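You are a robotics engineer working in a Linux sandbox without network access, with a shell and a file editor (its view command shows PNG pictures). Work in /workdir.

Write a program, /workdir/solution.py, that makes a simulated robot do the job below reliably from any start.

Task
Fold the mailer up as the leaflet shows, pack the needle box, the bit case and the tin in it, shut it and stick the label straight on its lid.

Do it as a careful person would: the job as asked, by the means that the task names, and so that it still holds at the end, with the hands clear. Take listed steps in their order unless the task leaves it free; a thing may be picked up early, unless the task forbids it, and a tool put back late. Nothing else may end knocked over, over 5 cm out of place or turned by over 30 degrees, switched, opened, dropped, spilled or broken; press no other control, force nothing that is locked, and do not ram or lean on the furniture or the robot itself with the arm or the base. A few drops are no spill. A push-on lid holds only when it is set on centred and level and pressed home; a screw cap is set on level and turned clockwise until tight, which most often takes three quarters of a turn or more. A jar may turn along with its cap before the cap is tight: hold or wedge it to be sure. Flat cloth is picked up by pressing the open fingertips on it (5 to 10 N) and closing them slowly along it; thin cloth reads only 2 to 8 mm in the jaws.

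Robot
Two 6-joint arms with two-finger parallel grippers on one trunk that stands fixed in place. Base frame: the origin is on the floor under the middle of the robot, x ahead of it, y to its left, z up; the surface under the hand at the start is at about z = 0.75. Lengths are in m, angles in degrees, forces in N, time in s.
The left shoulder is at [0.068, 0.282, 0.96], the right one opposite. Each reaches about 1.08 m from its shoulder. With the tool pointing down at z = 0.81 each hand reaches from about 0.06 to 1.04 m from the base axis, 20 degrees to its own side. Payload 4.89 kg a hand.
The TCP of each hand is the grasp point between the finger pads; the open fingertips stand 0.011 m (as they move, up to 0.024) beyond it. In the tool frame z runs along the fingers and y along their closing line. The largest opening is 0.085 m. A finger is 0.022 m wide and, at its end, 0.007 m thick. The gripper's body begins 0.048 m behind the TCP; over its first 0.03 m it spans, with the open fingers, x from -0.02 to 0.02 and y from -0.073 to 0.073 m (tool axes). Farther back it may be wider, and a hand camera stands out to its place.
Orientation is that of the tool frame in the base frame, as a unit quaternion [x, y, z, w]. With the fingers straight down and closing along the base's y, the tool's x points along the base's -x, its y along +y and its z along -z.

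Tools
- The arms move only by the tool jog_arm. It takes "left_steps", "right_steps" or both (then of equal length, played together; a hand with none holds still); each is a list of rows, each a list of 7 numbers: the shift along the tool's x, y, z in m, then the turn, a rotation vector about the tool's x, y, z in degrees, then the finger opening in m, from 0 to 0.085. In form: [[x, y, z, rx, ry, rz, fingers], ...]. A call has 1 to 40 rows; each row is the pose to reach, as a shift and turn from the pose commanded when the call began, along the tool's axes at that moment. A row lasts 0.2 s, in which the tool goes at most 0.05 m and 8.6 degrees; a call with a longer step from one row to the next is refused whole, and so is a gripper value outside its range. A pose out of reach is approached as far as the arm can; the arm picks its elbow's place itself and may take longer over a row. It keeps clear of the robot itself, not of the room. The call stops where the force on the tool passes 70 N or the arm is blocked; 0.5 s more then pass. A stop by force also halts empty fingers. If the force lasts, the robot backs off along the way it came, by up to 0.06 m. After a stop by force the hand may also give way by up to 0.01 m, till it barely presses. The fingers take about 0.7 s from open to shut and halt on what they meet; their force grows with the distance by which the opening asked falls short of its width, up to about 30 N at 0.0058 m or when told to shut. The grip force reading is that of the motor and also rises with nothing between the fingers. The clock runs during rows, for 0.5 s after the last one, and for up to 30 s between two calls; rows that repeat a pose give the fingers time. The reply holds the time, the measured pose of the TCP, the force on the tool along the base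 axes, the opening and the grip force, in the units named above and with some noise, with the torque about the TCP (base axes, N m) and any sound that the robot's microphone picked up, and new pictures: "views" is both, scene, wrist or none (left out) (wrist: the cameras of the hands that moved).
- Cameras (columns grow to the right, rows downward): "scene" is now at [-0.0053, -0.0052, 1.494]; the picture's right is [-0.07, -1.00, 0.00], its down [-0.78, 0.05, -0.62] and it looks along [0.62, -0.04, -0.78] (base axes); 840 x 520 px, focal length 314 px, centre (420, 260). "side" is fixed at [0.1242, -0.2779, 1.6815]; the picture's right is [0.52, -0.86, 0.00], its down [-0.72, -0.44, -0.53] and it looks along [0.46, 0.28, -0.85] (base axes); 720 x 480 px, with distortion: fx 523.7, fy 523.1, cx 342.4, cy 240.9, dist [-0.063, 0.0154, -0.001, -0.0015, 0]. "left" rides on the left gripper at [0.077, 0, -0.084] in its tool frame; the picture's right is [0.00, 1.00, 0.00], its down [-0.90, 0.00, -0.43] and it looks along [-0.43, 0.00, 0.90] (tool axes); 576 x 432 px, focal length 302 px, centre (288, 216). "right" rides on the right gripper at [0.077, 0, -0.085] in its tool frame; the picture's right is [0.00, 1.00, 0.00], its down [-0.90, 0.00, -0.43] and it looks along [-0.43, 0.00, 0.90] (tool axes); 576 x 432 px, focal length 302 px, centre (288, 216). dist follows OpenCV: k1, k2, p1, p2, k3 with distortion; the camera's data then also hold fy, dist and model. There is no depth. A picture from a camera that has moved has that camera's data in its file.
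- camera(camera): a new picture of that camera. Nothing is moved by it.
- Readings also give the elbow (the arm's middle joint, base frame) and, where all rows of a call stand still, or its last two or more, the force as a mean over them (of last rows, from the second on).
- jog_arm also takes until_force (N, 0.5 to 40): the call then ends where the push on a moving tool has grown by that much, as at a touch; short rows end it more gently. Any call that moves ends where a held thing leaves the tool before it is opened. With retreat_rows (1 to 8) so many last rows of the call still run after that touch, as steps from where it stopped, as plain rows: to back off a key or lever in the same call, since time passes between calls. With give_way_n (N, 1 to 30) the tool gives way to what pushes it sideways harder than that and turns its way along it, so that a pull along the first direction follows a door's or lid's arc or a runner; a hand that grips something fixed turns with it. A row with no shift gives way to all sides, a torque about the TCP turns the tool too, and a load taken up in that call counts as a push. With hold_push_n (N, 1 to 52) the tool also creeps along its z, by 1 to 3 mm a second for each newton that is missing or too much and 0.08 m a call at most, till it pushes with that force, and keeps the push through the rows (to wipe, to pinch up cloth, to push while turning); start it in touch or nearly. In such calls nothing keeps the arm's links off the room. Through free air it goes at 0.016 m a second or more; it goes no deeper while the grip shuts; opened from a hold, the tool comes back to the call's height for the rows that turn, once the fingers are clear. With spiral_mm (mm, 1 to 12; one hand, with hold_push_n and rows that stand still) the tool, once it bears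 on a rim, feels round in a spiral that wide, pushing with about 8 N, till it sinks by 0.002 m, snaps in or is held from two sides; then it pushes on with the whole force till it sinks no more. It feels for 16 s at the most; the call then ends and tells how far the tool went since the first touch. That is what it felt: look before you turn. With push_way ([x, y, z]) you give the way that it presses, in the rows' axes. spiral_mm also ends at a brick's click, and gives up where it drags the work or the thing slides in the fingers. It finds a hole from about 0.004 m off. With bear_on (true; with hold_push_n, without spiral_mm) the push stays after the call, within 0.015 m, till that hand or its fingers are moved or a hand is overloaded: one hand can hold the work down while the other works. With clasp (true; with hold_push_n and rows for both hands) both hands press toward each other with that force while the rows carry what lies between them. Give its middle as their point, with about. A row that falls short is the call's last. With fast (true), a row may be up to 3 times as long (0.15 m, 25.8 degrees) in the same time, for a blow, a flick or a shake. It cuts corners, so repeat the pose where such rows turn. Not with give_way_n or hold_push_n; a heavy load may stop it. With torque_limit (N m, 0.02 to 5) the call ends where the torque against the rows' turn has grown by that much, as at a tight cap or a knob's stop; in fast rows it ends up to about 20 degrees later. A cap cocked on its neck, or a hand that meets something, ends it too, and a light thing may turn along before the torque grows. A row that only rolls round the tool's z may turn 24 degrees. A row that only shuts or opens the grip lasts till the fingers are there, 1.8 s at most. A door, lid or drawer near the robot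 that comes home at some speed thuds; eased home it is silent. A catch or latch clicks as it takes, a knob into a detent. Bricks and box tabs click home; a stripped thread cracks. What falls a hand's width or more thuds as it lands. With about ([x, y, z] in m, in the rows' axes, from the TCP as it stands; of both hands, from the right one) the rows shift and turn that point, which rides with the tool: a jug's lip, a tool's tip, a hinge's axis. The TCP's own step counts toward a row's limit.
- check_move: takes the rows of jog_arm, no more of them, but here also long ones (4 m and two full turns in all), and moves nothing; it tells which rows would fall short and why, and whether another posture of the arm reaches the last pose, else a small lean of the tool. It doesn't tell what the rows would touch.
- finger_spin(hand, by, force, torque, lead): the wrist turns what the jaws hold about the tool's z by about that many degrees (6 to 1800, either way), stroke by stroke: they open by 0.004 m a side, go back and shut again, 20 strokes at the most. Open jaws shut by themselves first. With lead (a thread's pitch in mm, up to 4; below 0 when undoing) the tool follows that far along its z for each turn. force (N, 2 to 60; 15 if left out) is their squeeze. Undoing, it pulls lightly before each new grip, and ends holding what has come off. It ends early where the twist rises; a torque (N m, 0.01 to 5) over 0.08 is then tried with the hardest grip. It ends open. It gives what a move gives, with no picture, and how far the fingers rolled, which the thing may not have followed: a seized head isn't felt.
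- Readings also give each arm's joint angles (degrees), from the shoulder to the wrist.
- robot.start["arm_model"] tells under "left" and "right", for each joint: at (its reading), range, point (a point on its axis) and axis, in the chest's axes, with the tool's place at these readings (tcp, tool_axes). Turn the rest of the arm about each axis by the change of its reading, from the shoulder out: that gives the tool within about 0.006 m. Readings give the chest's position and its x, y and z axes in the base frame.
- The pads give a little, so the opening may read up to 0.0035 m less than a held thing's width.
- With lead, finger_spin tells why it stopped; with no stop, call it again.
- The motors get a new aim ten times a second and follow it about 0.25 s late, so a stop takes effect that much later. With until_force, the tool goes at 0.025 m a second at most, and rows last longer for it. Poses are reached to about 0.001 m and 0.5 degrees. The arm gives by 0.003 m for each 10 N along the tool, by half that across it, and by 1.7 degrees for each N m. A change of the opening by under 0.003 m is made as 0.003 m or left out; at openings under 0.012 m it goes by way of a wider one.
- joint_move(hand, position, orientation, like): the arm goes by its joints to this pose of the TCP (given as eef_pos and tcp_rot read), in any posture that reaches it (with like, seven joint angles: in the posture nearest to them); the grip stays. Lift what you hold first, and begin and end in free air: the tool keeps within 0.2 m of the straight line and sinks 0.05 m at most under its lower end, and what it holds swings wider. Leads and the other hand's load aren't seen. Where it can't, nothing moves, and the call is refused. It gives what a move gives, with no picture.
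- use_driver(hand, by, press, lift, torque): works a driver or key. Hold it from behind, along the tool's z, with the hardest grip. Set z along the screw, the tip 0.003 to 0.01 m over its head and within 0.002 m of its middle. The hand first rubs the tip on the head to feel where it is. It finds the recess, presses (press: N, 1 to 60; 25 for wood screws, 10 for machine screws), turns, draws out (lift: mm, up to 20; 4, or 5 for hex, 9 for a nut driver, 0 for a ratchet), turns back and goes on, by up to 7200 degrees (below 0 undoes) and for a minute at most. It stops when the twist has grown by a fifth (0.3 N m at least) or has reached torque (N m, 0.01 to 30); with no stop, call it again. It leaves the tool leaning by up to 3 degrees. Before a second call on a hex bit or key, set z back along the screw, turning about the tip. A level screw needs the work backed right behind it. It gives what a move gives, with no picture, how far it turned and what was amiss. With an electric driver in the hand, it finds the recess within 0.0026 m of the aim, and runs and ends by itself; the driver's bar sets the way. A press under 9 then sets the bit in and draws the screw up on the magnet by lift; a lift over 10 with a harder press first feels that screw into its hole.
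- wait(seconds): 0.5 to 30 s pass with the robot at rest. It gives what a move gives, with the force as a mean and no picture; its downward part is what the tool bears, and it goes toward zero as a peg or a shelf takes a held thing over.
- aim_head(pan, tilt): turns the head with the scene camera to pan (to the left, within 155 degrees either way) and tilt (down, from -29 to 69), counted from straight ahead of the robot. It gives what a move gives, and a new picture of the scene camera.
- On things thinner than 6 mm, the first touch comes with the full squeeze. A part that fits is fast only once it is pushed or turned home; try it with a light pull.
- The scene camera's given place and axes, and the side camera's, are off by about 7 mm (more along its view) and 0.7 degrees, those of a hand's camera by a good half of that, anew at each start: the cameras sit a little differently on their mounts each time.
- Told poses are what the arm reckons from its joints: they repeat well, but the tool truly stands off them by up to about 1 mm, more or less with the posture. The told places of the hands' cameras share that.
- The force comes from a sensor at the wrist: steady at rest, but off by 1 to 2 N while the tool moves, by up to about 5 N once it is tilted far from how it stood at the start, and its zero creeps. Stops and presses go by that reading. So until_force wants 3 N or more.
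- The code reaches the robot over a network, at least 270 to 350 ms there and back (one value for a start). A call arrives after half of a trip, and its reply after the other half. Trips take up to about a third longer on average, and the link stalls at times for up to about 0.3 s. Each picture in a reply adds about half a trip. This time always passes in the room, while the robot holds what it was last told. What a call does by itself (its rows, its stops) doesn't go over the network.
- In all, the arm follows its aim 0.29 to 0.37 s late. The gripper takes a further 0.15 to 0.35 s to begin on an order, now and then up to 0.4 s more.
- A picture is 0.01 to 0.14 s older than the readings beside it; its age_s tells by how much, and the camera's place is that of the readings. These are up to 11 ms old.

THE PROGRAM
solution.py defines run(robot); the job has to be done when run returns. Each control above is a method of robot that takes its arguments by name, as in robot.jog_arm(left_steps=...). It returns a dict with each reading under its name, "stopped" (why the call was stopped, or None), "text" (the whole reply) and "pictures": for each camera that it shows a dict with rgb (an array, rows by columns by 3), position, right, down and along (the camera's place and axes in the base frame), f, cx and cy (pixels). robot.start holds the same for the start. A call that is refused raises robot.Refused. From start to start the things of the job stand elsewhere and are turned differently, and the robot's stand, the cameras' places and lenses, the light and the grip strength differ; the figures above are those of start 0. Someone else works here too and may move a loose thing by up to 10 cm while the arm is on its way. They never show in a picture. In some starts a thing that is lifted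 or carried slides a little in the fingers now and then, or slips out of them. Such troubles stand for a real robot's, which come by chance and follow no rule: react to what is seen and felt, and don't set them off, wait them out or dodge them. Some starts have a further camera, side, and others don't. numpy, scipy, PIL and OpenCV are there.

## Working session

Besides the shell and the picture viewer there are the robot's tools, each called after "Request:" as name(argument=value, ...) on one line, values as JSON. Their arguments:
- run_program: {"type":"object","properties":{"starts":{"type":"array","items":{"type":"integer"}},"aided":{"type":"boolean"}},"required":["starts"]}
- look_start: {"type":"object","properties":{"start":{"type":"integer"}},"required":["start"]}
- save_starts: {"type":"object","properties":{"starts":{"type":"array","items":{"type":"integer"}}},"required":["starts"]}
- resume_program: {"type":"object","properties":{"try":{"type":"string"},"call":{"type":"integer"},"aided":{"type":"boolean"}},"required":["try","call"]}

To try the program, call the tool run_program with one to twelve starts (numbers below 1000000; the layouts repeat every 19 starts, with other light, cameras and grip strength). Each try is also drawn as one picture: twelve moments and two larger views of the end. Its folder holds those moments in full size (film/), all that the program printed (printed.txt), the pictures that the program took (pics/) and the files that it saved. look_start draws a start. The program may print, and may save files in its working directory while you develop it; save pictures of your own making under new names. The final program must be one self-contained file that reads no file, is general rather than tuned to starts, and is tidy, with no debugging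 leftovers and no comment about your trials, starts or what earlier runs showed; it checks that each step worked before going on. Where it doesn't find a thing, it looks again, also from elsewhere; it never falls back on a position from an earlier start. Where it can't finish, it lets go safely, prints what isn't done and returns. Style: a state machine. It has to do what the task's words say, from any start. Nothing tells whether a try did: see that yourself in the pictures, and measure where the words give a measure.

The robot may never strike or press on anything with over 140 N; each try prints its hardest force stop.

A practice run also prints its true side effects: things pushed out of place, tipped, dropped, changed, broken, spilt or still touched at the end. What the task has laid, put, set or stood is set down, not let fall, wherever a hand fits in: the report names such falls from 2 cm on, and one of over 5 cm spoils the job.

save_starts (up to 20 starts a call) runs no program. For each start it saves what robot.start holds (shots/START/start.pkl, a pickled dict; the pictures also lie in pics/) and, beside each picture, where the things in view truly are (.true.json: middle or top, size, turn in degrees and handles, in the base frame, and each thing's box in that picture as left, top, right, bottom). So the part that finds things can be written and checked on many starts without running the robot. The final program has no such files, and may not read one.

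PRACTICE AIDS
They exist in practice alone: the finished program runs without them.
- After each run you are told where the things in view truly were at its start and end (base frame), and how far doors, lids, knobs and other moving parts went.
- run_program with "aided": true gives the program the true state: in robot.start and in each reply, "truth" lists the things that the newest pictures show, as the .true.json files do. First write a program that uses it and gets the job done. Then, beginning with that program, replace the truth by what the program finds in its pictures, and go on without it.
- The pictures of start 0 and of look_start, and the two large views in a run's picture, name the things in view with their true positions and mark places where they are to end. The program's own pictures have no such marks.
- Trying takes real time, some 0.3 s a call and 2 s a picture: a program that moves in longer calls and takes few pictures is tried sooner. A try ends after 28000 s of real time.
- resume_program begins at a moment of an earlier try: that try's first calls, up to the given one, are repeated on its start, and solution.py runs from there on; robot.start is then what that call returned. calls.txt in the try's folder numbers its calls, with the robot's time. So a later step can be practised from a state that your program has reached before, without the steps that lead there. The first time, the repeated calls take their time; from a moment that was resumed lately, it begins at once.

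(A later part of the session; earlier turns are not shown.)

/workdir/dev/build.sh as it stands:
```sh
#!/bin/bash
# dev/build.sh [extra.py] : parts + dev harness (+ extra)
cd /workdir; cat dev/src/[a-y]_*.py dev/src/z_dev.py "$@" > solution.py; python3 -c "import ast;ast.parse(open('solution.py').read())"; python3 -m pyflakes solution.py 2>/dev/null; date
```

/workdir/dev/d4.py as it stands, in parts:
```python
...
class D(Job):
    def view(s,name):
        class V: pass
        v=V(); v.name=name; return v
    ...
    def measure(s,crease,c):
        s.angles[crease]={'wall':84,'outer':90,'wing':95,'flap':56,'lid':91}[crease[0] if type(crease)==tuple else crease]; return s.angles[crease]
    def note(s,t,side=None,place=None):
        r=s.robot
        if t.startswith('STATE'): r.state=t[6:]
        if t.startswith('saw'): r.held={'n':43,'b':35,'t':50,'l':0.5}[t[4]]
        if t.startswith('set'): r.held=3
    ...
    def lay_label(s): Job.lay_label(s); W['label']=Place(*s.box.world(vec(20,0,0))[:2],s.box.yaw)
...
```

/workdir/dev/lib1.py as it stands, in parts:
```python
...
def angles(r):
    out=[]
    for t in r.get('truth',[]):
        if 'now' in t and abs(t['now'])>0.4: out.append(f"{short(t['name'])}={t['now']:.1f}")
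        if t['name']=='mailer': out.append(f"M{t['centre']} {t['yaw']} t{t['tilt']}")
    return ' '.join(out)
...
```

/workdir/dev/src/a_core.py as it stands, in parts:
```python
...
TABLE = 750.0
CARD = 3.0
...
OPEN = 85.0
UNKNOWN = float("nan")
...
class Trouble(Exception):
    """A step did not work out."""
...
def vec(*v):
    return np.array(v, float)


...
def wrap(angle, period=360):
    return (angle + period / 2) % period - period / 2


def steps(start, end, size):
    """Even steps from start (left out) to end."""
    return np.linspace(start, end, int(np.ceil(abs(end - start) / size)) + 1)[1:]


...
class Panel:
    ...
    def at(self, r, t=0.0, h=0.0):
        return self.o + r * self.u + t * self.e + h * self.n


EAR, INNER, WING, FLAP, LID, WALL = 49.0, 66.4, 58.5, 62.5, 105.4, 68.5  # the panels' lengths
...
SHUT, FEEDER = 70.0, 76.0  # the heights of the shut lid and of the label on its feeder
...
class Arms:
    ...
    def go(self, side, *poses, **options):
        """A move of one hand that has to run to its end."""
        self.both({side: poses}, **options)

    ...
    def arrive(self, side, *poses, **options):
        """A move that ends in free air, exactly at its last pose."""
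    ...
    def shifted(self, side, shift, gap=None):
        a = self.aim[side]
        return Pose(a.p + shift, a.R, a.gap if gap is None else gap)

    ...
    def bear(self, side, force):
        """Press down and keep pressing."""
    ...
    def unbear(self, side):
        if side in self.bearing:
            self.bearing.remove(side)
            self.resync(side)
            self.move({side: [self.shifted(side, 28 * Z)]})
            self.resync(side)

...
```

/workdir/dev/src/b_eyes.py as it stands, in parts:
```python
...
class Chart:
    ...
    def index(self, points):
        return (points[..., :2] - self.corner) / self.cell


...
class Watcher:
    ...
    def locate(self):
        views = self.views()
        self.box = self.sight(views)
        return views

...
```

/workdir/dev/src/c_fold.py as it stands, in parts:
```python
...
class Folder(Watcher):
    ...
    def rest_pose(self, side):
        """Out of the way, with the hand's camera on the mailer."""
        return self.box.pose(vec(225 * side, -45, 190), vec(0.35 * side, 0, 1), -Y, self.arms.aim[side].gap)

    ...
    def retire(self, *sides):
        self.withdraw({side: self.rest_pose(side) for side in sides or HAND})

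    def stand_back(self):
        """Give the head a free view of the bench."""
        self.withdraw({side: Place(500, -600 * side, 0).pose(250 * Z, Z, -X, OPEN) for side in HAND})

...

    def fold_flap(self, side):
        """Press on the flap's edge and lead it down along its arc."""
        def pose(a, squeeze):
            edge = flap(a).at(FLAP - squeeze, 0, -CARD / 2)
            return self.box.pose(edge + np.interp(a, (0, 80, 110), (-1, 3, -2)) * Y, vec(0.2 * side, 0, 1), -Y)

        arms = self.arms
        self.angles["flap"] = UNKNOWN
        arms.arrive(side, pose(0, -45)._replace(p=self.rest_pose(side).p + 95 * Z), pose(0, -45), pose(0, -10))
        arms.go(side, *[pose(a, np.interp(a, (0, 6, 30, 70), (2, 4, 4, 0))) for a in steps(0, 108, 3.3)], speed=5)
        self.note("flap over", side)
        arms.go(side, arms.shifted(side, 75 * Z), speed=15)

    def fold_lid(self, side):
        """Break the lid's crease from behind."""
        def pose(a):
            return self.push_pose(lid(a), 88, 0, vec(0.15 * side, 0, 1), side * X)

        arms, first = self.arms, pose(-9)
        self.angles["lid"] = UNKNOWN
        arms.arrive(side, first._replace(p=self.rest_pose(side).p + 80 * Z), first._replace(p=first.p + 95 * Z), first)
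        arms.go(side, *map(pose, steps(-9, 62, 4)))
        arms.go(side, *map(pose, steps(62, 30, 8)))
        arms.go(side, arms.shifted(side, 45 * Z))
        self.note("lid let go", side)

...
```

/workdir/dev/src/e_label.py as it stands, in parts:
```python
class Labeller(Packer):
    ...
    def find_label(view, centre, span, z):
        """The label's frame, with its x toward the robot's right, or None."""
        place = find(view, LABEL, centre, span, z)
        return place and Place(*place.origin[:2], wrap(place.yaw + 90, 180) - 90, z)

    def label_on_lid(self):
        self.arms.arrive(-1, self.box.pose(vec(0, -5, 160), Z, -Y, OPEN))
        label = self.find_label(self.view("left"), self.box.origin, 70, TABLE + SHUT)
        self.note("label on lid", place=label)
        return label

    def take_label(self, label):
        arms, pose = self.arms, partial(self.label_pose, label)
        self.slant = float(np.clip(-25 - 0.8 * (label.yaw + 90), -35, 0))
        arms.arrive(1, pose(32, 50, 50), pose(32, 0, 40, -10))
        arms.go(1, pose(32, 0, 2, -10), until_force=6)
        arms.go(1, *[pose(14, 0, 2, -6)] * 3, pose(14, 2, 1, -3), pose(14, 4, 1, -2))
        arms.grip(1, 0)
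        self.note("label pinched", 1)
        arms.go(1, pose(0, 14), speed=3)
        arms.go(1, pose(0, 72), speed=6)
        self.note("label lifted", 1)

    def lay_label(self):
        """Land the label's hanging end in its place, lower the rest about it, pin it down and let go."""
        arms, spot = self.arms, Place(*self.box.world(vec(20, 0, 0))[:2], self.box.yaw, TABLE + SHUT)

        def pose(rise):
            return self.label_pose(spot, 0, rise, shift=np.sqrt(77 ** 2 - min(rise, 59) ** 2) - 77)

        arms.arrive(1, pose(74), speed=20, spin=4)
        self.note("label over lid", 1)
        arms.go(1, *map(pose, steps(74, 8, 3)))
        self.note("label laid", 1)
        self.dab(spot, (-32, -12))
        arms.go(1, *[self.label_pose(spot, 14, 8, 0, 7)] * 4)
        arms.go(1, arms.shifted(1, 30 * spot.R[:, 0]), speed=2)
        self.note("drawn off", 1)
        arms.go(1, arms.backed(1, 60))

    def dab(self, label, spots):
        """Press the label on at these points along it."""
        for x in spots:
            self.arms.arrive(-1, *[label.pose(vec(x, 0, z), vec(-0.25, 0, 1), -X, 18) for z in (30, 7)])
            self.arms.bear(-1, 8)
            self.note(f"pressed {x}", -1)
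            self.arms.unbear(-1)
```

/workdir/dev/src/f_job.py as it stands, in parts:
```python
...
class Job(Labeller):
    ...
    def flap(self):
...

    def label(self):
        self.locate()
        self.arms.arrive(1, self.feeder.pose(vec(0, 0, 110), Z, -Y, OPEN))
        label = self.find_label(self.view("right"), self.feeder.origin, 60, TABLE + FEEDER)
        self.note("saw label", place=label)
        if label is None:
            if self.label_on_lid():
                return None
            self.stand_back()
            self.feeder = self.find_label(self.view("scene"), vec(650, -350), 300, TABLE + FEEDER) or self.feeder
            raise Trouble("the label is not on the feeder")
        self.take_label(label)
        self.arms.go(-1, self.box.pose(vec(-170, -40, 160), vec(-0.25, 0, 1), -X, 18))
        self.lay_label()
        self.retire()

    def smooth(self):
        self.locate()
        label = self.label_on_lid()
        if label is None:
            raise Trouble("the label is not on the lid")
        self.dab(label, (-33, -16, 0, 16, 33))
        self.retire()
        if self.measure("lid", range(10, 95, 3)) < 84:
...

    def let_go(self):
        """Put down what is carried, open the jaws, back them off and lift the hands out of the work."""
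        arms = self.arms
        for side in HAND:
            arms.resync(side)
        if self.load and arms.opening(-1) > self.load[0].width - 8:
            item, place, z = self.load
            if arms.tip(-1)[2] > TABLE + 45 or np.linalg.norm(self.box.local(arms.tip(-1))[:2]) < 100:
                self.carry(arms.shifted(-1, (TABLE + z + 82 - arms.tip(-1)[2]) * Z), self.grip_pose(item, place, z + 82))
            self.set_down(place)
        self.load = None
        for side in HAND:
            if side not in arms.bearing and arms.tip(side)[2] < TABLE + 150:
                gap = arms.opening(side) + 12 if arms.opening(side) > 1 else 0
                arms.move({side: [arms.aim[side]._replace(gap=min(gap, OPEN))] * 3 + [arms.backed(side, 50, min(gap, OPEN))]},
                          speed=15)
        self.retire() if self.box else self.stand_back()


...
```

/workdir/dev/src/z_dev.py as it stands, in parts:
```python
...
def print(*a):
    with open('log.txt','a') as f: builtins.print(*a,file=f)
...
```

```bash
cd /workdir && nproc && for s in 15 9; do echo "== $s"; sed -n '/STATE needles/,$p' runs/031_start$s/log.txt | grep -v "sight 0.9\|sight 1.0" | cut -c1-150; done
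```

```text
2
== 15
[618|313] STATE needles
[627|320] saw needle box err [1,0,0]
[629|322] saw needle box err [1,0,0]
[644|328] set needle box l[-21,3,10] F[0,0,0] g44
[650|333] inside needle box at [-22,3,0] err [2,0,0]
[661|339] inside needle box at [-53,3,0] err [2,0,-1]
[664|340] STATE bits
[664|343] sight 0.88 err 0.9 -0.6 -0.8
[670|347] saw bit case err [1,1,0]
[672|349] saw bit case err [1,1,0]
[686|355] set bit case l[26,5,10] F[0,0,1] g36
[692|360] inside bit case at [26,5,1] err [1,0,0]
[704|366] inside bit case at [56,6,1] err [0,0,0] BW=89
[707|367] STATE tin
[713|374] saw tin err [1,1,0]
[716|376] saw tin err [3,1,0]
[731|382] set tin l[3,2,16] F[0,0,0] g50
[738|388] inside tin at [2,1,-37] err [2,0,0]
[741|389] STATE right wing
[741|392] sight 0.89 err 0.9 -0.5 -0.8
[772|407] gauge ('wing', 1) 90
[772|407] STATE left wing
[806|426] gauge ('wing', -1) 95
[806|426] STATE flap
[830|436] flap over l[-1,-8,157] F[0,0,0] g0 TF=21
[842|445] gauge flap 25
Could not fold the tuck flap: the flap has sprung back
[842|445] trouble l[-224,-45,191] F[0,0,0] g0
[846|447] STATE flap
[867|457] flap over l[-1,-9,158] F[0,0,4] g0 TF=106 L=8
[879|466] sight 0.81 err 0.8 -0.6 -0.6 STOP:stopped in row 1 (right hand): the held thing left the tool; the comma
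[879|466] sight 0.75 err 0.8 -0.6 -0.6
[879|466] gauge flap 60
[879|466] STATE lid
[879|469] sight 0.75 err 0.8 -0.6 -0.6
[887|473] sight 0.71 err 0.5 -0.6 -0.6 L=2 TF=55
[903|478] lid let go l[-1,16,195] F[0,0,0] g0 L=29
[914|483] flap in l[-1,-17,120] F[-3,-5,4] g30 TF=112 L=48 STOP:stopped in row 17 (left hand): the held thing left the tool; the comma
[917|485] lid 68 l[0,-33,90] F[-1,-2,2] g34 M[-1,1,1] TF=104 L=68
[936|489] lid home l[0,-55,66] F[0,1,8] g62 M[-1,1,1] TF=88 L=92
[946|497] gauge lid 88
[946|497] STATE label
[953|503] saw label err [-2,0,0]
[962|507] label pinched r[474,233,87] F[-1,-1,11] g2 lab[438,247,85] y5 t0
[967|510] label lifted r[473,234,151] F[1,0,2] g0 lab[449,248,125] y6 t51
[978|514] label over lid r[23,-14,147] F[2,-1,2] g0 lab[0,2,121] y1 t50
[984|516] label laid r[50,-13,83] F[1,-1,5] g1 lab[16,3,80] y1 t1
[989|519] pressed -32 l[-12,0,72] F[0,-1,6] g18
[994|522] pressed -12 l[8,0,71] F[-1,-1,8] g18
[1001|525] drawn off r[75,-13,86] F[1,-1,2] g14 M[-2,2,-1] lab[18,3,70] y-1 t1
[1007|528] STATE smooth
[1010|533] label on lid at [19,4,0] err [1,0,0]
[1016|535] pressed -33 l[-14,4,71] F[-1,-1,7] g18
[1021|538] pressed -16 l[3,4,72] F[0,-1,7] g18
[1026|541] pressed 0 l[19,5,71] F[-1,0,8] g18
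[1030|544] pressed 16 l[35,5,72] F[-1,0,8] g18
[1035|547] pressed 33 l[52,5,72] F[-1,0,7] g18
[1040|552] gauge lid 91
END None
== 9
[660|332] STATE needles
[660|335] sight 0.85 err 0.5 -0.7 0.3
[667|338] saw needle box err [2,1,0] BW=89
[670|341] saw needle box err [1,1,0]
[686|347] set needle box l[-22,3,9] F[1,0,1] g44
[692|352] inside needle box at [-22,4,-1] err [2,0,0]
[703|358] inside needle box at [-53,4,1] err [3,0,-1]
[706|359] STATE bits
[706|362] sight 0.86 err 0.7 -0.8 0.3
[711|365] saw bit case err [1,1,0]
[714|368] saw bit case err [1,1,0]
[730|374] set bit case l[26,6,9] F[0,0,2] g36
[736|379] inside bit case at [26,6,-1] err [1,0,-1]
[747|385] inside bit case at [57,5,-1] err [2,-1,1]
[750|386] STATE tin
[750|389] sight 0.85 err 0.4 -0.9 0.3
[756|392] saw tin err [1,2,0]
[758|394] saw tin err [2,2,0]
[774|400] set tin l[4,3,19] F[0,1,0] g50
[780|405] inside tin at [3,2,-39] err [2,1,0]
[783|406] STATE right wing
[783|409] sight 0.87 err 0.5 -0.8 0.3
[791|413] sight 0.86 err 0.4 -1.1 -0.2
[816|424] sight 0.88 err 0.2 -0.5 0.3 RLW=94
[816|424] sight 0.89 err 0.2 -0.5 0.3
[816|424] gauge ('wing', 1) 95
[816|424] STATE left wing
[816|427] sight 0.89 err 0.2 -0.5 0.3
[826|432] sight 0.87 err 0.1 -0.6 -0.0
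[850|443] sight 0.88 err -0.1 -0.9 0.3 LLW=93
[850|443] sight 0.89 err -0.1 -1.0 0.3
[850|443] gauge ('wing', -1) 95
[850|443] STATE flap
[850|446] sight 0.88 err -0.1 -1.0 0.3
[858|450] sight 0.87 err -0.1 -0.3 -0.3
[872|453] flap over l[0,-8,158] F[0,0,0] g0 TF=19
[883|462] sight 0.87 err -0.0 -0.7 -0.6 STOP:stopped in row 1 (right hand): the held thing left the tool; the comma
[883|462] sight 0.88 err 0.0 -0.7 -0.6
[883|462] gauge flap 20
Could not fold the tuck flap: the flap has sprung back
[883|462] trouble l[-225,-46,190] F[1,0,1] g0
[886|464] STATE flap
[886|467] sight 0.88 err -0.0 -0.8 -0.6
[893|471] sight 0.89 err 0.2 -0.4 0.0
[908|474] flap over l[0,-8,158] F[0,-1,4] g0 TF=106 L=8
[918|483] sight 0.77 err -0.1 -0.8 -0.5 STOP:stopped in row 1 (right hand): the held thing left the tool; the comma
[918|483] sight 0.70 err -0.1 -0.8 -0.5
[918|483] gauge flap 60
[918|483] STATE lid
[918|486] sight 0.71 err -0.1 -0.8 -0.5
[927|490] sight 0.66 err 0.2 -0.4 -0.1 L=2 TF=55
[944|495] lid let go l[-1,17,193] F[0,-1,0] g0 L=30
[953|499] flap in l[0,-18,121] F[0,-4,3] g30 TF=110 L=48
[957|501] lid 68 l[0,-33,91] F[-1,0,2] g34 TF=104 L=67
[976|505] lid home l[0,-55,66] F[-1,2,10] g62 TF=88 L=92
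[986|513] sight 0.88 err 0.4 -1.1 -0.2 STOP:stopped in row 1 (right hand): the held thing left the tool; the comma
[986|513] sight 0.89 err 0.4 -1.1 -0.2
[986|513] gauge lid 91
[986|513] STATE label
[986|516] sight 0.89 err 0.4 -1.1 -0.2
[993|519] saw label err [-1,1,-1]
[1003|523] label pinched r[522,100,86] F[-5,-7,16] g2 lab[487,95,85] y36 t0
[1008|526] label lifted r[522,101,152] F[1,-2,2] g0 lab[498,102,127] y36 t51
[1020|530] label over lid r[22,-14,148] F[0,-2,2] g0 lab[3,2,123] y1 t50
[1026|532] label laid r[50,-14,82] F[-1,-2,2] g0 lab[19,2,81] y0 t1
[1031|535] pressed -32 l[-12,1,73] F[0,-1,8] g18
[1037|538] pressed -12 l[8,1,73] F[0,-1,8] g18
[1044|541] drawn off r[75,-14,87] F[0,-2,2] g14 lab[24,2,70] y-1 t1 RWT=85
[1050|544] STATE smooth
[1050|547] sight 0.88 err 0.5 -1.1 0.0
[1053|549] label on lid at [22,3,0] err [1,1,0]
[1059|551] pressed -33 l[-11,4,72] F[1,-1,7] g18
[1064|554] pressed -16 l[6,4,72] F[0,0,8] g18
[1069|557] pressed 0 l[22,4,72] F[0,1,8] g18
[1074|560] pressed 16 l[38,4,72] F[-1,0,7] g18
[1079|563] pressed 33 l[54,3,72] F[0,-1,8] g18
[1083|568] sight 0.87 err 0.4 -1.0 0.1
[1083|568] sight 0.88 err 0.5 -1.0 0.1
[1083|568] gauge lid 91
END None
```

```bash
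cd /workdir && for s in 2 12; do echo "== $s"; sed -n '/STATE needles/,$p' runs/031_start$s/log.txt | grep -v "sight\|saw\|pressed\|STATE" | cut -c1-150; done; for s in 15 9 2 12; do sed -n '1,/STATE needles/p' runs/031_start$s/log.txt | grep "Could\|gauge" | cut -c1-150; done
```

```text
== 2
[755|387] set needle box l[-22,5,16] F[0,0,1] g44
[761|392] inside needle box at [-22,6,0] err [2,0,0]
[772|398] inside needle box at [-53,6,2] err [1,0,1]
[798|413] set bit case l[26,2,9] F[0,0,2] g36
[804|418] inside bit case at [26,3,-1] err [0,-1,0]
[815|424] inside bit case at [58,4,1] err [1,-1,1]
Could not pack the tin: stopped in row 1 (left hand): the held thing left the tool; the commanded pose is now the measured one
[835|440] trouble l[-438,-31,29] F[-1,0,1] g0 STOP:stopped in row 1 (left hand): the held thing left the tool; the comman
[844|448] inside tin NONE true [-441,-33,8] 0
[870|461] set tin l[4,4,19] F[-1,0,1] g50
[875|466] inside tin at [4,2,-39] err [1,0,0]
[913|485] gauge ('wing', 1) 90
[946|503] gauge ('wing', -1) 95
[971|513] flap over l[0,-8,158] F[0,1,1] g0 TF=19
[983|522] gauge flap 20
Could not fold the tuck flap: the flap has sprung back
[983|522] trouble l[-225,-43,192] F[0,1,1] g0
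[1008|534] flap over l[0,-8,158] F[1,0,4] g0 TF=106 L=7
[1020|543] gauge flap 60
[1046|556] lid let go l[0,17,194] F[0,0,0] g0 L=29
[1056|561] flap in l[0,-17,121] F[0,-4,5] g30 TF=111 L=47 STOP:stopped in row 17 (left hand): the held thing left the tool; the comma
[1060|563] lid 68 l[0,-33,89] F[0,-2,3] g28 TF=105 L=69
[1080|567] lid home l[0,-55,66] F[-2,1,9] g61 TF=88 L=92
[1090|575] gauge lid 88
[1105|584] label pinched r[418,148,86] F[-5,-8,10] g1 lab[383,142,85] y37 t0
[1110|587] label lifted r[418,149,150] F[0,0,-1] g0 lab[394,149,126] y37 t51
[1120|590] label over lid r[23,-15,148] F[1,0,-1] g0 lab[3,1,123] y-0 t50
[1126|592] label laid r[50,-14,82] F[1,1,0] g0 lab[19,1,81] y-0 t1
[1142|601] drawn off r[76,-14,86] F[1,0,-1] g14 M[11,-1,2] lab[33,0,70] y1 t1 RWT=86
[1151|609] label on lid at [23,2,0] err [0,-1,0]
[1180|628] gauge lid 91
END None
== 12
[739|393] set needle box l[-22,3,9] F[-1,0,0] g44
[744|398] inside needle box at [-22,2,0] err [-1,0,-1]
[755|404] inside needle box at [-53,3,0] err [2,0,-1]
[781|419] set bit case l[26,2,10] F[-1,0,0] g36
[786|424] inside bit case at [27,4,0] err [0,-1,0]
[797|430] inside bit case at [57,4,0] err [0,0,-1]
[823|445] set tin l[4,3,18] F[-1,0,-1] g51
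[829|450] inside tin at [4,2,-40] err [1,0,0]
[862|469] gauge ('wing', 1) 90
[895|488] gauge ('wing', -1) 95
[918|498] flap over l[0,-8,156] F[-1,0,0] g0 TF=20
[929|507] gauge flap 20
Could not fold the tuck flap: the flap has sprung back
[929|507] trouble l[-224,-45,188] F[-2,1,0] g0
[954|519] flap over l[-1,-8,159] F[0,0,4] g0 TF=105 L=6
[965|528] gauge flap 60
[992|541] lid let go l[0,17,194] F[0,0,0] g0 L=29
[1001|545] flap in l[0,-18,121] F[-1,-3,2] g30 TF=111 L=47
[1004|547] lid 68 l[0,-33,91] F[-1,-3,2] g33 TF=104 L=68
[1024|551] lid home l[1,-55,66] F[-1,2,8] g61 TF=88 L=92
[1033|559] gauge lid 88
[1049|569] label pinched r[414,176,88] F[0,0,13] g2 lab[379,187,85] y4 t0
[1054|572] label lifted r[412,176,151] F[1,0,0] g0 lab[389,188,124] y4 t50
[1065|576] label over lid r[23,-14,147] F[0,0,0] g0 M[0,2,0] lab[1,0,120] y-1 t51
[1071|578] label laid r[50,-14,83] F[1,-1,4] g0 M[1,2,0] lab[17,0,80] y-0 t1
[1086|587] drawn off r[76,-15,87] F[1,0,0] g14 M[6,0,1] lab[26,-1,70] y-0 t2
[1095|595] label on lid at [20,-1,-1] err [0,0,0]
[1124|614] gauge lid 94
END None
[199|109] gauge ('wall', -1) 88
[274|140] gauge ('wall', 1) 88
[526|265] gauge ('outer', 1) 90
[618|313] gauge ('outer', -1) 90
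[194|110] gauge ('wall', -1) 88
[271|141] gauge ('wall', 1) 88
[527|263] gauge ('outer', 1) 90
Could not roll and lock the left wall: stopped in row 11 (left hand): the force on the tool changed by as much as was asked; the commanded pose now li
[660|332] gauge ('outer', -1) 90
[194|110] gauge ('wall', -1) 88
[271|141] gauge ('wall', 1) 88
[522|264] gauge ('outer', 1) 90
Could not roll and lock the left wall: the inner wall did not roll in
Could not roll and lock the left wall: stopped in row 13 (left hand): the force on the tool changed by as much as was asked; the commanded pose now li
Could not roll and lock the left wall: the inner wall did not roll in
[731|373] gauge ('outer', -1) 90
[194|113] gauge ('wall', -1) 88
[272|145] gauge ('wall', 1) 88
[517|268] gauge ('outer', 1) 90
Could not roll and lock the left wall: stopped in row 11 (left hand): the force on the tool changed by as much as was asked; the commanded pose now li
Could not roll and lock the left wall: stopped in row 18 (left hand): the force on the tool changed by as much as was asked; the commanded pose now li
Could not roll and lock the left wall: the inner wall did not roll in
[715|378] gauge ('outer', -1) 90
```

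View /workdir/runs/031_start12/film.png

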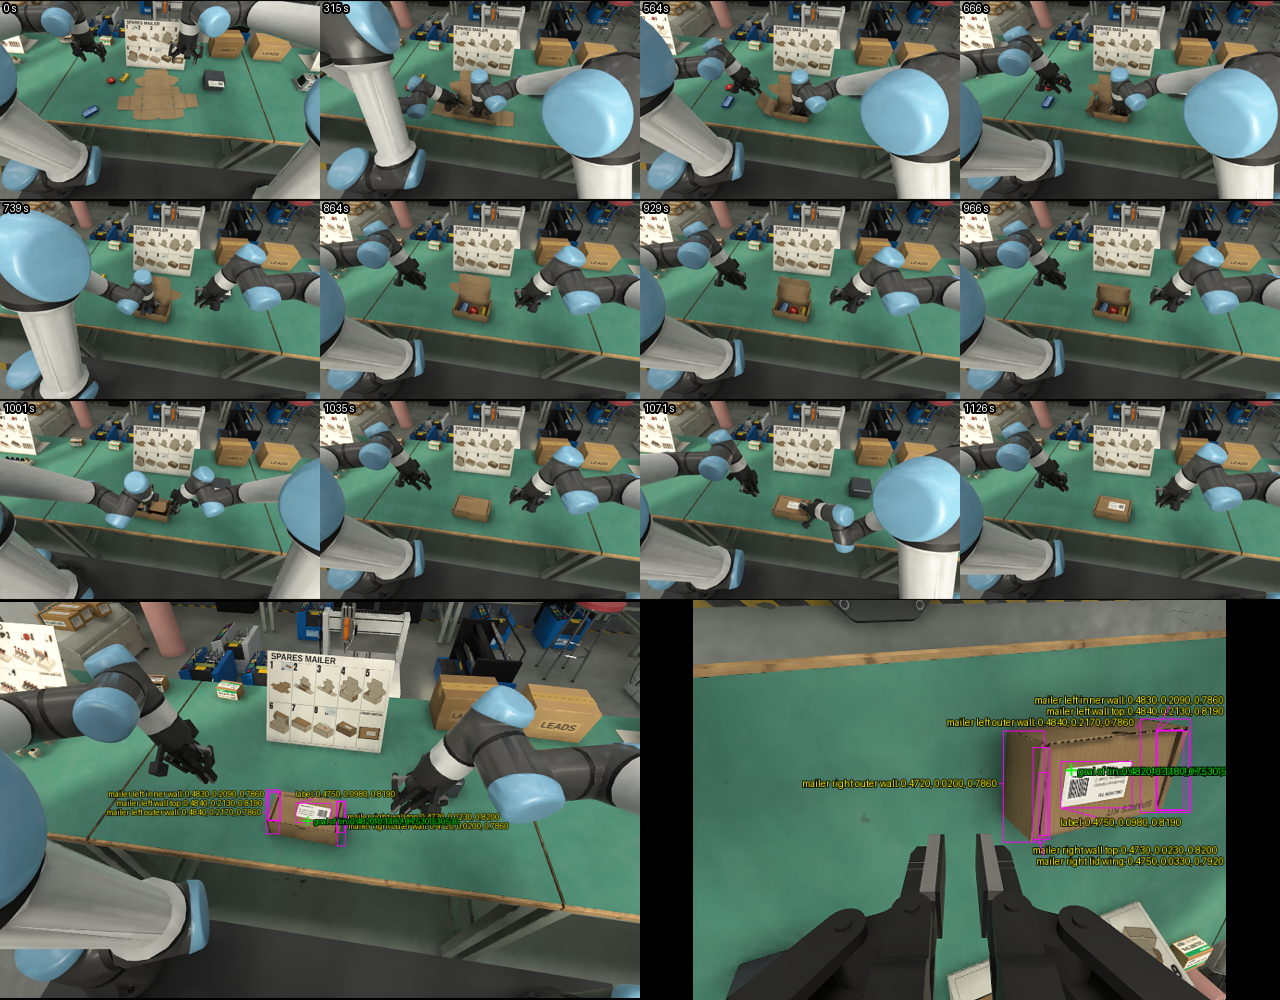

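```bash
cd /workdir && python3 - <<'E'
p='dev/src/c_fold.py'; s=open(p).read()
a=s.index("    def fold_flap(self"); b=s.index("    def fold_lid(self")
s=s[:a]+'''    def fold_flap(self, side):
        """Break the flap's crease by pressing on its edge, then lead it down from behind."""
        def pose(a, squeeze):
            edge = flap(a).at(FLAP - squeeze, 0, -CARD / 2)
            return self.box.pose(edge + np.interp(a, (0, 80, 110), (-1, 3, -2)) * Y, vec(0.2 * side, 0, 1), -Y)

        arms = self.arms
        self.angles["flap"] = UNKNOWN
        arms.arrive(side, pose(0, -45)._replace(p=self.rest_pose(side).p + 95 * Z), pose(0, -45))
        for end in 50, 108:
            arms.go(side, pose(0, -10))
            arms.go(side, *[pose(a, np.interp(a, (0, 6, 30, 70), (2, 4, 4, 0))) for a in steps(0, end, 3.3)], speed=5)
            self.note("flap over", side)
            arms.go(side, arms.shifted(side, 0.7 * end * Z), speed=15)

'''+s[b:]
open(p,'w').write(s)
p='dev/src/e_label.py'; s=open(p).read()
a=s.index("    def dab(self")
s=s[:a]+'''    def dab(self, label, spots):
        """Press the label on at these points along it; the hand stays on the last one."""
        for x in spots:
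            self.arms.unbear(-1)
            self.arms.arrive(-1, *[label.pose(vec(x, 0, z), vec(-0.25, 0, 1), -X, 18) for z in (30, 7)])
            self.arms.bear(-1, 8)
            self.note(f"pressed {x}", -1)
'''
open(p,'w').write(s)
p='dev/src/f_job.py'; s=open(p).read()
a=s.index("    def label(self)"); b=s.index("    def let_go(self")
s=s[:a]+'''    def label(self):
        self.locate()
        if not (self.attempt and self.label_on_lid()):
            self.retire()
            self.take_label(self.label_on_feeder())
            self.lay_label()
            self.retire()
            self.locate()
        if self.label_on_lid() is None:
            raise Trouble("the label is not on the lid")

    def smooth(self):
        label = self.label_on_lid()
        if label is None:
            raise Trouble("the label is not on the lid")
        self.dab(label, (-33, -16, 0, 16, 33))
        self.retire()
        if self.measure("lid", range(10, 95, 3)) < 84:
            raise Trouble("the lid has come open")
        if abs(wrap(label.yaw - self.box.yaw)) > 6:
            print("The label sits askew.")

'''+s[b:]
open(p,'w').write(s)
p='dev/src/e_label.py'; s=open(p).read()
s=s.replace('''    def take_label(self, label):
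''','''    def label_on_feeder(self):
        """Look at the label closely; if it is not there, look for the feeder again with the head."""
        self.arms.arrive(1, self.feeder.pose(vec(0, 0, 110), Z, -Y, OPEN))
        label = self.find_label(self.view("right"), self.feeder.origin, 60, TABLE + FEEDER)
        self.note("saw label", place=label)
        if label is None:
            self.stand_back()
            self.feeder = self.find_label(self.view("scene"), vec(650, -350), 300, TABLE + FEEDER) or self.feeder
            raise Trouble("the label is not on the feeder")
        return label

    def take_label(self, label):
''')
s=s.replace('''        arms.arrive(1, pose(74), speed=20, spin=4)
''','''        arms.go(-1, self.box.pose(vec(-170, -40, 160), vec(-0.25, 0, 1), -X, 18))
        arms.arrive(1, pose(74), speed=20, spin=4)
''')
open(p,'w').write(s)
E
dev/build.sh; python3 dev/d4.py 8 p 13 2>&1 | cut -c1-200 | tail -8
```

```text
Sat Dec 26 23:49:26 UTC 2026
  [382] right side roll_side:826<side: r:card=2
  [385] right side seat_tabs:838<side: r:card=6
  [387] right side seat_tabs:840<side: r:card=5
  [434] left side roll_side:826<side: l:card=3
  [438] left side roll_side:826<side: l:card=2
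  [441] left side seat_tabs:838<side: l:card=6
  [443] left side seat_tabs:840<side: l:card=5
  end None 747 [465. 120. 750.]
```

Request:
run_program(starts=[32,20,33,36,24,30,22,19,23,25,26,35], aided=true)

```text
start 32: the program ran to its end; ended at 1234 s after 657 calls; force stops 0; side effects: none; picture: runs/034_start32/film.png
truly, at the start (base frame, m): mailer middle [0.49, -0.159, 0.752], turned -126.0 degrees; needle box middle [0.393, 0.087, 0.759], turned 7.0 degrees; mailer inside top [0.493, -0.162, 0.753], turned -126.0 degrees; bit case middle [0.557, 0.31, 0.758], turned -174.0 degrees; tin middle [0.641, 0.129, 0.758], turned 26.0 degrees; label middle [0.438, -0.462, 0.826], turned -98.0 degrees; label feeder middle [0.498, -0.47, 0.787], turned -98.0 degrees; mailer right lid wing middle [0.564, -0.353, 0.751], turned to 0.0 degrees (shut 90.0, open 0.0); mailer tuck flap middle [0.697, -0.312, 0.751], turned to 0.0 degrees (shut 90.0, open 0.0); mailer lid middle [0.631, -0.263, 0.751], turned to 0.0 degrees (shut 90.0, open 0.0); mailer right back ear middle [0.489, -0.306, 0.752], turned to -0.0 degrees (shut 90.0, open 0.0); mailer back wall middle [0.561, -0.211, 0.752], turned to 0.0 degrees (shut 90.0, open 0.0); mailer left lid wing middle [0.697, -0.172, 0.751], turned to 0.0 degrees (shut 90.0, open 0.0); mailer left inner wall middle [0.612, 0.007, 0.752], turned to -0.0 degrees (shut 90.0, open 0.0); mailer right outer wall middle [0.412, -0.266, 0.752], turned to 0.0 degrees (shut 90.0, open 0.0); mailer right wall top middle [0.389, -0.296, 0.752], turned to -0.0 degrees (shut 90.0, open 0.0)
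truly, at the end (base frame, m): mailer middle [0.479, 0.121, 0.751], turned -88.0 degrees; needle box middle [0.479, 0.174, 0.762], turned 2.0 degrees; mailer inside top [0.483, 0.121, 0.753], turned -88.0 degrees; bit case middle [0.485, 0.06, 0.761], turned -176.0 degrees; tin middle [0.478, 0.115, 0.761], turned 30.0 degrees; label middle [0.438, -0.462, 0.826], turned -98.0 degrees; mailer left wall top middle [0.476, 0.216, 0.82], turned to 87.4 degrees (shut 90.0, open 0.0); mailer left lid wing middle [0.472, 0.206, 0.828], turned to 94.2 degrees (shut 90.0, open 0.0); mailer right lid wing middle [0.477, 0.035, 0.828], turned to 92.4 degrees (shut 90.0, open 0.0); mailer right wall top middle [0.482, 0.026, 0.82], turned to 85.6 degrees (shut 90.0, open 0.0); mailer left front ear middle [0.446, 0.215, 0.784], turned to 89.5 degrees (shut 90.0, open 0.0); mailer left outer wall middle [0.476, 0.219, 0.786], turned to 89.6 degrees (shut 90.0, open 0.0); mailer right front ear middle [0.452, 0.025, 0.784], turned to 89.8 degrees (shut 90.0, open 0.0); mailer right outer wall middle [0.482, 0.022, 0.786], turned to 89.6 degrees (shut 90.0, open 0.0); mailer left inner wall middle [0.476, 0.212, 0.786], turned to 92.0 degrees (shut 90.0, open 0.0); mailer right inner wall middle [0.482, 0.029, 0.787], turned to 93.8 degrees (shut 90.0, open 0.0)
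truly, parts that move: mailer right lid wing turns from 90 (shut) to 0 (open) degrees: 0 at the start, 0 to 161.1 on the way, 92.4 at the end; mailer tuck flap turns from 90 (shut) to 0 (open) degrees: 0 at the start, 0 to 50.5 on the way, 20.7 at the end; mailer lid turns from 90 (shut) to 0 (open) degrees: 0 at the start, -2.9 to 87.4 on the way, 59.3 at the end; mailer right back ear turns from 90 (shut) to 0 (open) degrees: -0 at the start, -13.6 to 158.2 on the way, 89.7 at the end; mailer back wall turns from 90 (shut) to 0 (open) degrees: 0 at the start, -0.1 to 148.4 on the way, 91 at the end; mailer left lid wing turns from 90 (shut) to 0 (open) degrees: 0 at the start, 0 to 163.9 on the way, 94.2 at the end; mailer left inner wall turns from 90 (shut) to 0 (open) degrees: -0 at the start, -0 to 126.5 on the way, 92 at the end; mailer right outer wall turns from 90 (shut) to 0 (open) degrees: 0 at the start, -0.1 to 90.4 on the way, 89.6 at the end
left undone: lid

start 20: the program ran to its end; ended at 1163 s after 586 calls; force stops 3, the hardest at 70 N; side effects: none; picture: runs/034_start20/film.png
truly, at the start (base frame, m): mailer middle [0.449, 0.074, 0.752], turned -94.0 degrees; needle box middle [0.446, 0.512, 0.759], turned 84.0 degrees; mailer inside top [0.453, 0.074, 0.753], turned -94.0 degrees; bit case middle [0.501, 0.411, 0.758], turned -122.0 degrees; tin middle [0.625, 0.321, 0.758], turned 17.0 degrees; label middle [0.529, -0.23, 0.826], turned -115.0 degrees; mailer right back ear middle [0.527, -0.051, 0.752], turned to -0.0 degrees (shut 90.0, open 0.0); mailer right lid wing middle [0.614, -0.05, 0.751], turned to 0.0 degrees (shut 90.0, open 0.0); label feeder middle [0.584, -0.256, 0.787], turned -115.0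 degrees; mailer right outer wall middle [0.439, -0.058, 0.752], turned to 0.0 degrees (shut 90.0, open 0.0); mailer right wall top middle [0.437, -0.095, 0.752], turned to -0.0 degrees (shut 90.0, open 0.0); mailer right inner wall middle [0.434, -0.132, 0.752], turned to -0.0 degrees (shut 90.0, open 0.0); mailer back wall middle [0.537, 0.068, 0.752], turned to 0.0 degrees (shut 90.0, open 0.0); mailer lid middle [0.623, 0.062, 0.751], turned to 0.0 degrees (shut 90.0, open 0.0); mailer right front ear middle [0.354, -0.038, 0.752], turned to 0.0 degrees (shut 90.0, open 0.0); mailer tuck flap middle [0.705, 0.056, 0.751], turned to 0.0 degrees (shut 90.0, open 0.0)
truly, at the end (base frame, m): mailer middle [0.471, 0.127, 0.751], turned -89.0 degrees; needle box middle [0.472, 0.18, 0.762], turned 2.0 degrees; mailer inside top [0.475, 0.127, 0.753], turned -89.0 degrees; bit case middle [0.475, 0.067, 0.761], turned -178.0 degrees; tin middle [0.471, 0.121, 0.761], turned 17.0 degrees; label middle [0.471, 0.107, 0.819], turned -90.0 degrees; mailer left wall top middle [0.47, 0.222, 0.82], turned to 88.2 degrees (shut 90.0, open 0.0); mailer right wall top middle [0.472, 0.032, 0.82], turned to 86.5 degrees (shut 90.0, open 0.0); mailer left front ear middle [0.44, 0.222, 0.784], turned to 89.5 degrees (shut 90.0, open 0.0); mailer left outer wall middle [0.47, 0.226, 0.786], turned to 89.6 degrees (shut 90.0, open 0.0); mailer right front ear middle [0.442, 0.032, 0.784], turned to 89.7 degrees (shut 90.0, open 0.0); mailer right outer wall middle [0.472, 0.028, 0.786], turned to 89.6 degrees (shut 90.0, open 0.0); mailer left lid wing middle [0.472, 0.212, 0.792], turned to 94.9 degrees (shut 90.0, open 0.0); mailer left inner wall middle [0.47, 0.218, 0.786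], turned to 91.2 degrees (shut 90.0, open 0.0); mailer right inner wall middle [0.472, 0.036, 0.786], turned to 92.8 degrees (shut 90.0, open 0.0); mailer right lid wing middle [0.474, 0.042, 0.792], turned to 94.3 degrees (shut 90.0, open 0.0)
truly, parts that move: mailer right back ear turns from 90 (shut) to 0 (open) degrees: -0 at the start, -13.3 to 159.7 on the way, 89.5 at the end; mailer right lid wing turns from 90 (shut) to 0 (open) degrees: 0 at the start, 0 to 161.8 on the way, 94.3 at the end; mailer right outer wall turns from 90 (shut) to 0 (open) degrees: 0 at the start, -0.1 to 90.5 on the way, 89.6 at the end; mailer right wall top turns from 90 (shut) to 0 (open) degrees: -0 at the start, -3.1 to 88.2 on the way, 86.5 at the end; mailer right inner wall turns from 90 (shut) to 0 (open) degrees: -0 at the start, -0.1 to 126.8 on the way, 92.8 at the end; mailer back wall turns from 90 (shut) to 0 (open) degrees: 0 at the start, -0.1 to 148.2 on the way, 91 at the end; mailer lid turns from 90 (shut) to 0 (open) degrees: 0 at the start, -2.4 to 91.5 on the way, 91.5 at the end; mailer right front ear turns from 90 (shut) to 0 (open) degrees: 0 at the start, -32.1 to 161.4 on the way, 89.7 at the end
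left undone: None

start 33: the program ran to its end; ended at 1188 s after 616 calls; force stops 1, the hardest at 70 N; side effects: none; picture: runs/034_start33/film.png
truly, at the start (base frame, m): mailer middle [0.672, -0.015, 0.752], turned -111.0 degrees; needle box middle [0.841, 0.312, 0.759], turned 75.0 degrees; mailer inside top [0.675, -0.016, 0.753], turned -111.0 degrees; bit case middle [0.828, 0.191, 0.758], turned 113.0 degrees; tin middle [0.656, 0.322, 0.758], turned 164.0 degrees; label middle [0.672, -0.418, 0.826], turned -75.0 degrees; mailer right front ear middle [0.548, -0.095, 0.752], turned to 0.0 degrees (shut 90.0, open 0.0); mailer right wall top middle [0.61, -0.173, 0.752], turned to -0.0 degrees (shut 90.0, open 0.0); mailer right outer wall middle [0.624, -0.139, 0.752], turned to 0.0 degrees (shut 90.0, open 0.0); mailer right inner wall middle [0.597, -0.208, 0.752], turned to -0.0 degrees (shut 90.0, open 0.0); mailer front wall middle [0.59, 0.017, 0.752], turned to -0.0 degrees (shut 90.0, open 0.0); mailer right back ear middle [0.71, -0.157, 0.752], turned to -0.0 degrees (shut 90.0, open 0.0); mailer back wall middle [0.754, -0.047, 0.752], turned to 0.0 degrees (shut 90.0, open 0.0); mailer left inner wall middle [0.746, 0.178, 0.752], turned to -0.0 degrees (shut 90.0, open 0.0); mailer left front ear middle [0.634, 0.127, 0.752], turned to 0.0 degrees (shut 90.0, open 0.0); mailer right lid wing middle [0.794, -0.182, 0.751], turned to 0.0 degrees (shut 90.0, open 0.0)
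truly, at the end (base frame, m): mailer middle [0.671, 0.119, 0.751], turned -88.0 degrees; needle box middle [0.671, 0.172, 0.762], turned 3.0 degrees; mailer inside top [0.675, 0.119, 0.753], turned -88.0 degrees; bit case middle [0.677, 0.06, 0.761], turned -178.0 degrees; tin middle [0.675, 0.114, 0.761], turned 122.0 degrees; label middle [0.672, -0.418, 0.826], turned -75.0 degrees; mailer left lid wing middle [0.664, 0.204, 0.828], turned to 92.9 degrees (shut 90.0, open 0.0); mailer left wall top middle [0.668, 0.214, 0.82], turned to 86.3 degrees (shut 90.0, open 0.0); mailer right wall top middle [0.674, 0.024, 0.82], turned to 83.5 degrees (shut 90.0, open 0.0); mailer right lid wing middle [0.669, 0.033, 0.828], turned to 93.5 degrees (shut 90.0, open 0.0); mailer left front ear middle [0.638, 0.213, 0.784], turned to 89.5 degrees (shut 90.0, open 0.0); mailer right front ear middle [0.644, 0.023, 0.784], turned to 89.6 degrees (shut 90.0, open 0.0); mailer left outer wall middle [0.668, 0.217, 0.786], turned to 89.6 degrees (shut 90.0, open 0.0); mailer right outer wall middle [0.674, 0.02, 0.786], turned to 89.6 degrees (shut 90.0, open 0.0); mailer left inner wall middle [0.668, 0.21, 0.787], turned to 93.1 degrees (shut 90.0, open 0.0); mailer right inner wall middle [0.674, 0.028, 0.787], turned to 95.9 degrees (shut 90.0, open 0.0)
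truly, parts that move: mailer right front ear turns from 90 (shut) to 0 (open) degrees: 0 at the start, -33.4 to 160.2 on the way, 89.6 at the end; mailer right wall top turns from 90 (shut) to 0 (open) degrees: -0 at the start, -3 to 85.1 on the way, 83.5 at the end; mailer right outer wall turns from 90 (shut) to 0 (open) degrees: 0 at the start, -0.1 to 90.4 on the way, 89.6 at the end; mailer right inner wall turns from 90 (shut) to 0 (open) degrees: -0 at the start, -0 to 128.7 on the way, 95.9 at the end; mailer front wall turns from 90 (shut) to 0 (open) degrees: -0 at the start, -0.1 to 147.7 on the way, 89.9 at the end; mailer right back ear turns from 90 (shut) to 0 (open) degrees: -0 at the start, -13.3 to 160.5 on the way, 89.5 at the end; mailer back wall turns from 90 (shut) to 0 (open) degrees: 0 at the start, -0.1 to 148.3 on the way, 90.9 at the end; mailer left inner wall turns from 90 (shut) to 0 (open) degrees: -0 at the start, -0.1 to 126.6 on the way, 93.1 at the end
left undone: lid

start 36: the program ran to its end; ended at 1100 s after 564 calls; force stops 0; side effects: none; picture: runs/034_start36/film.png
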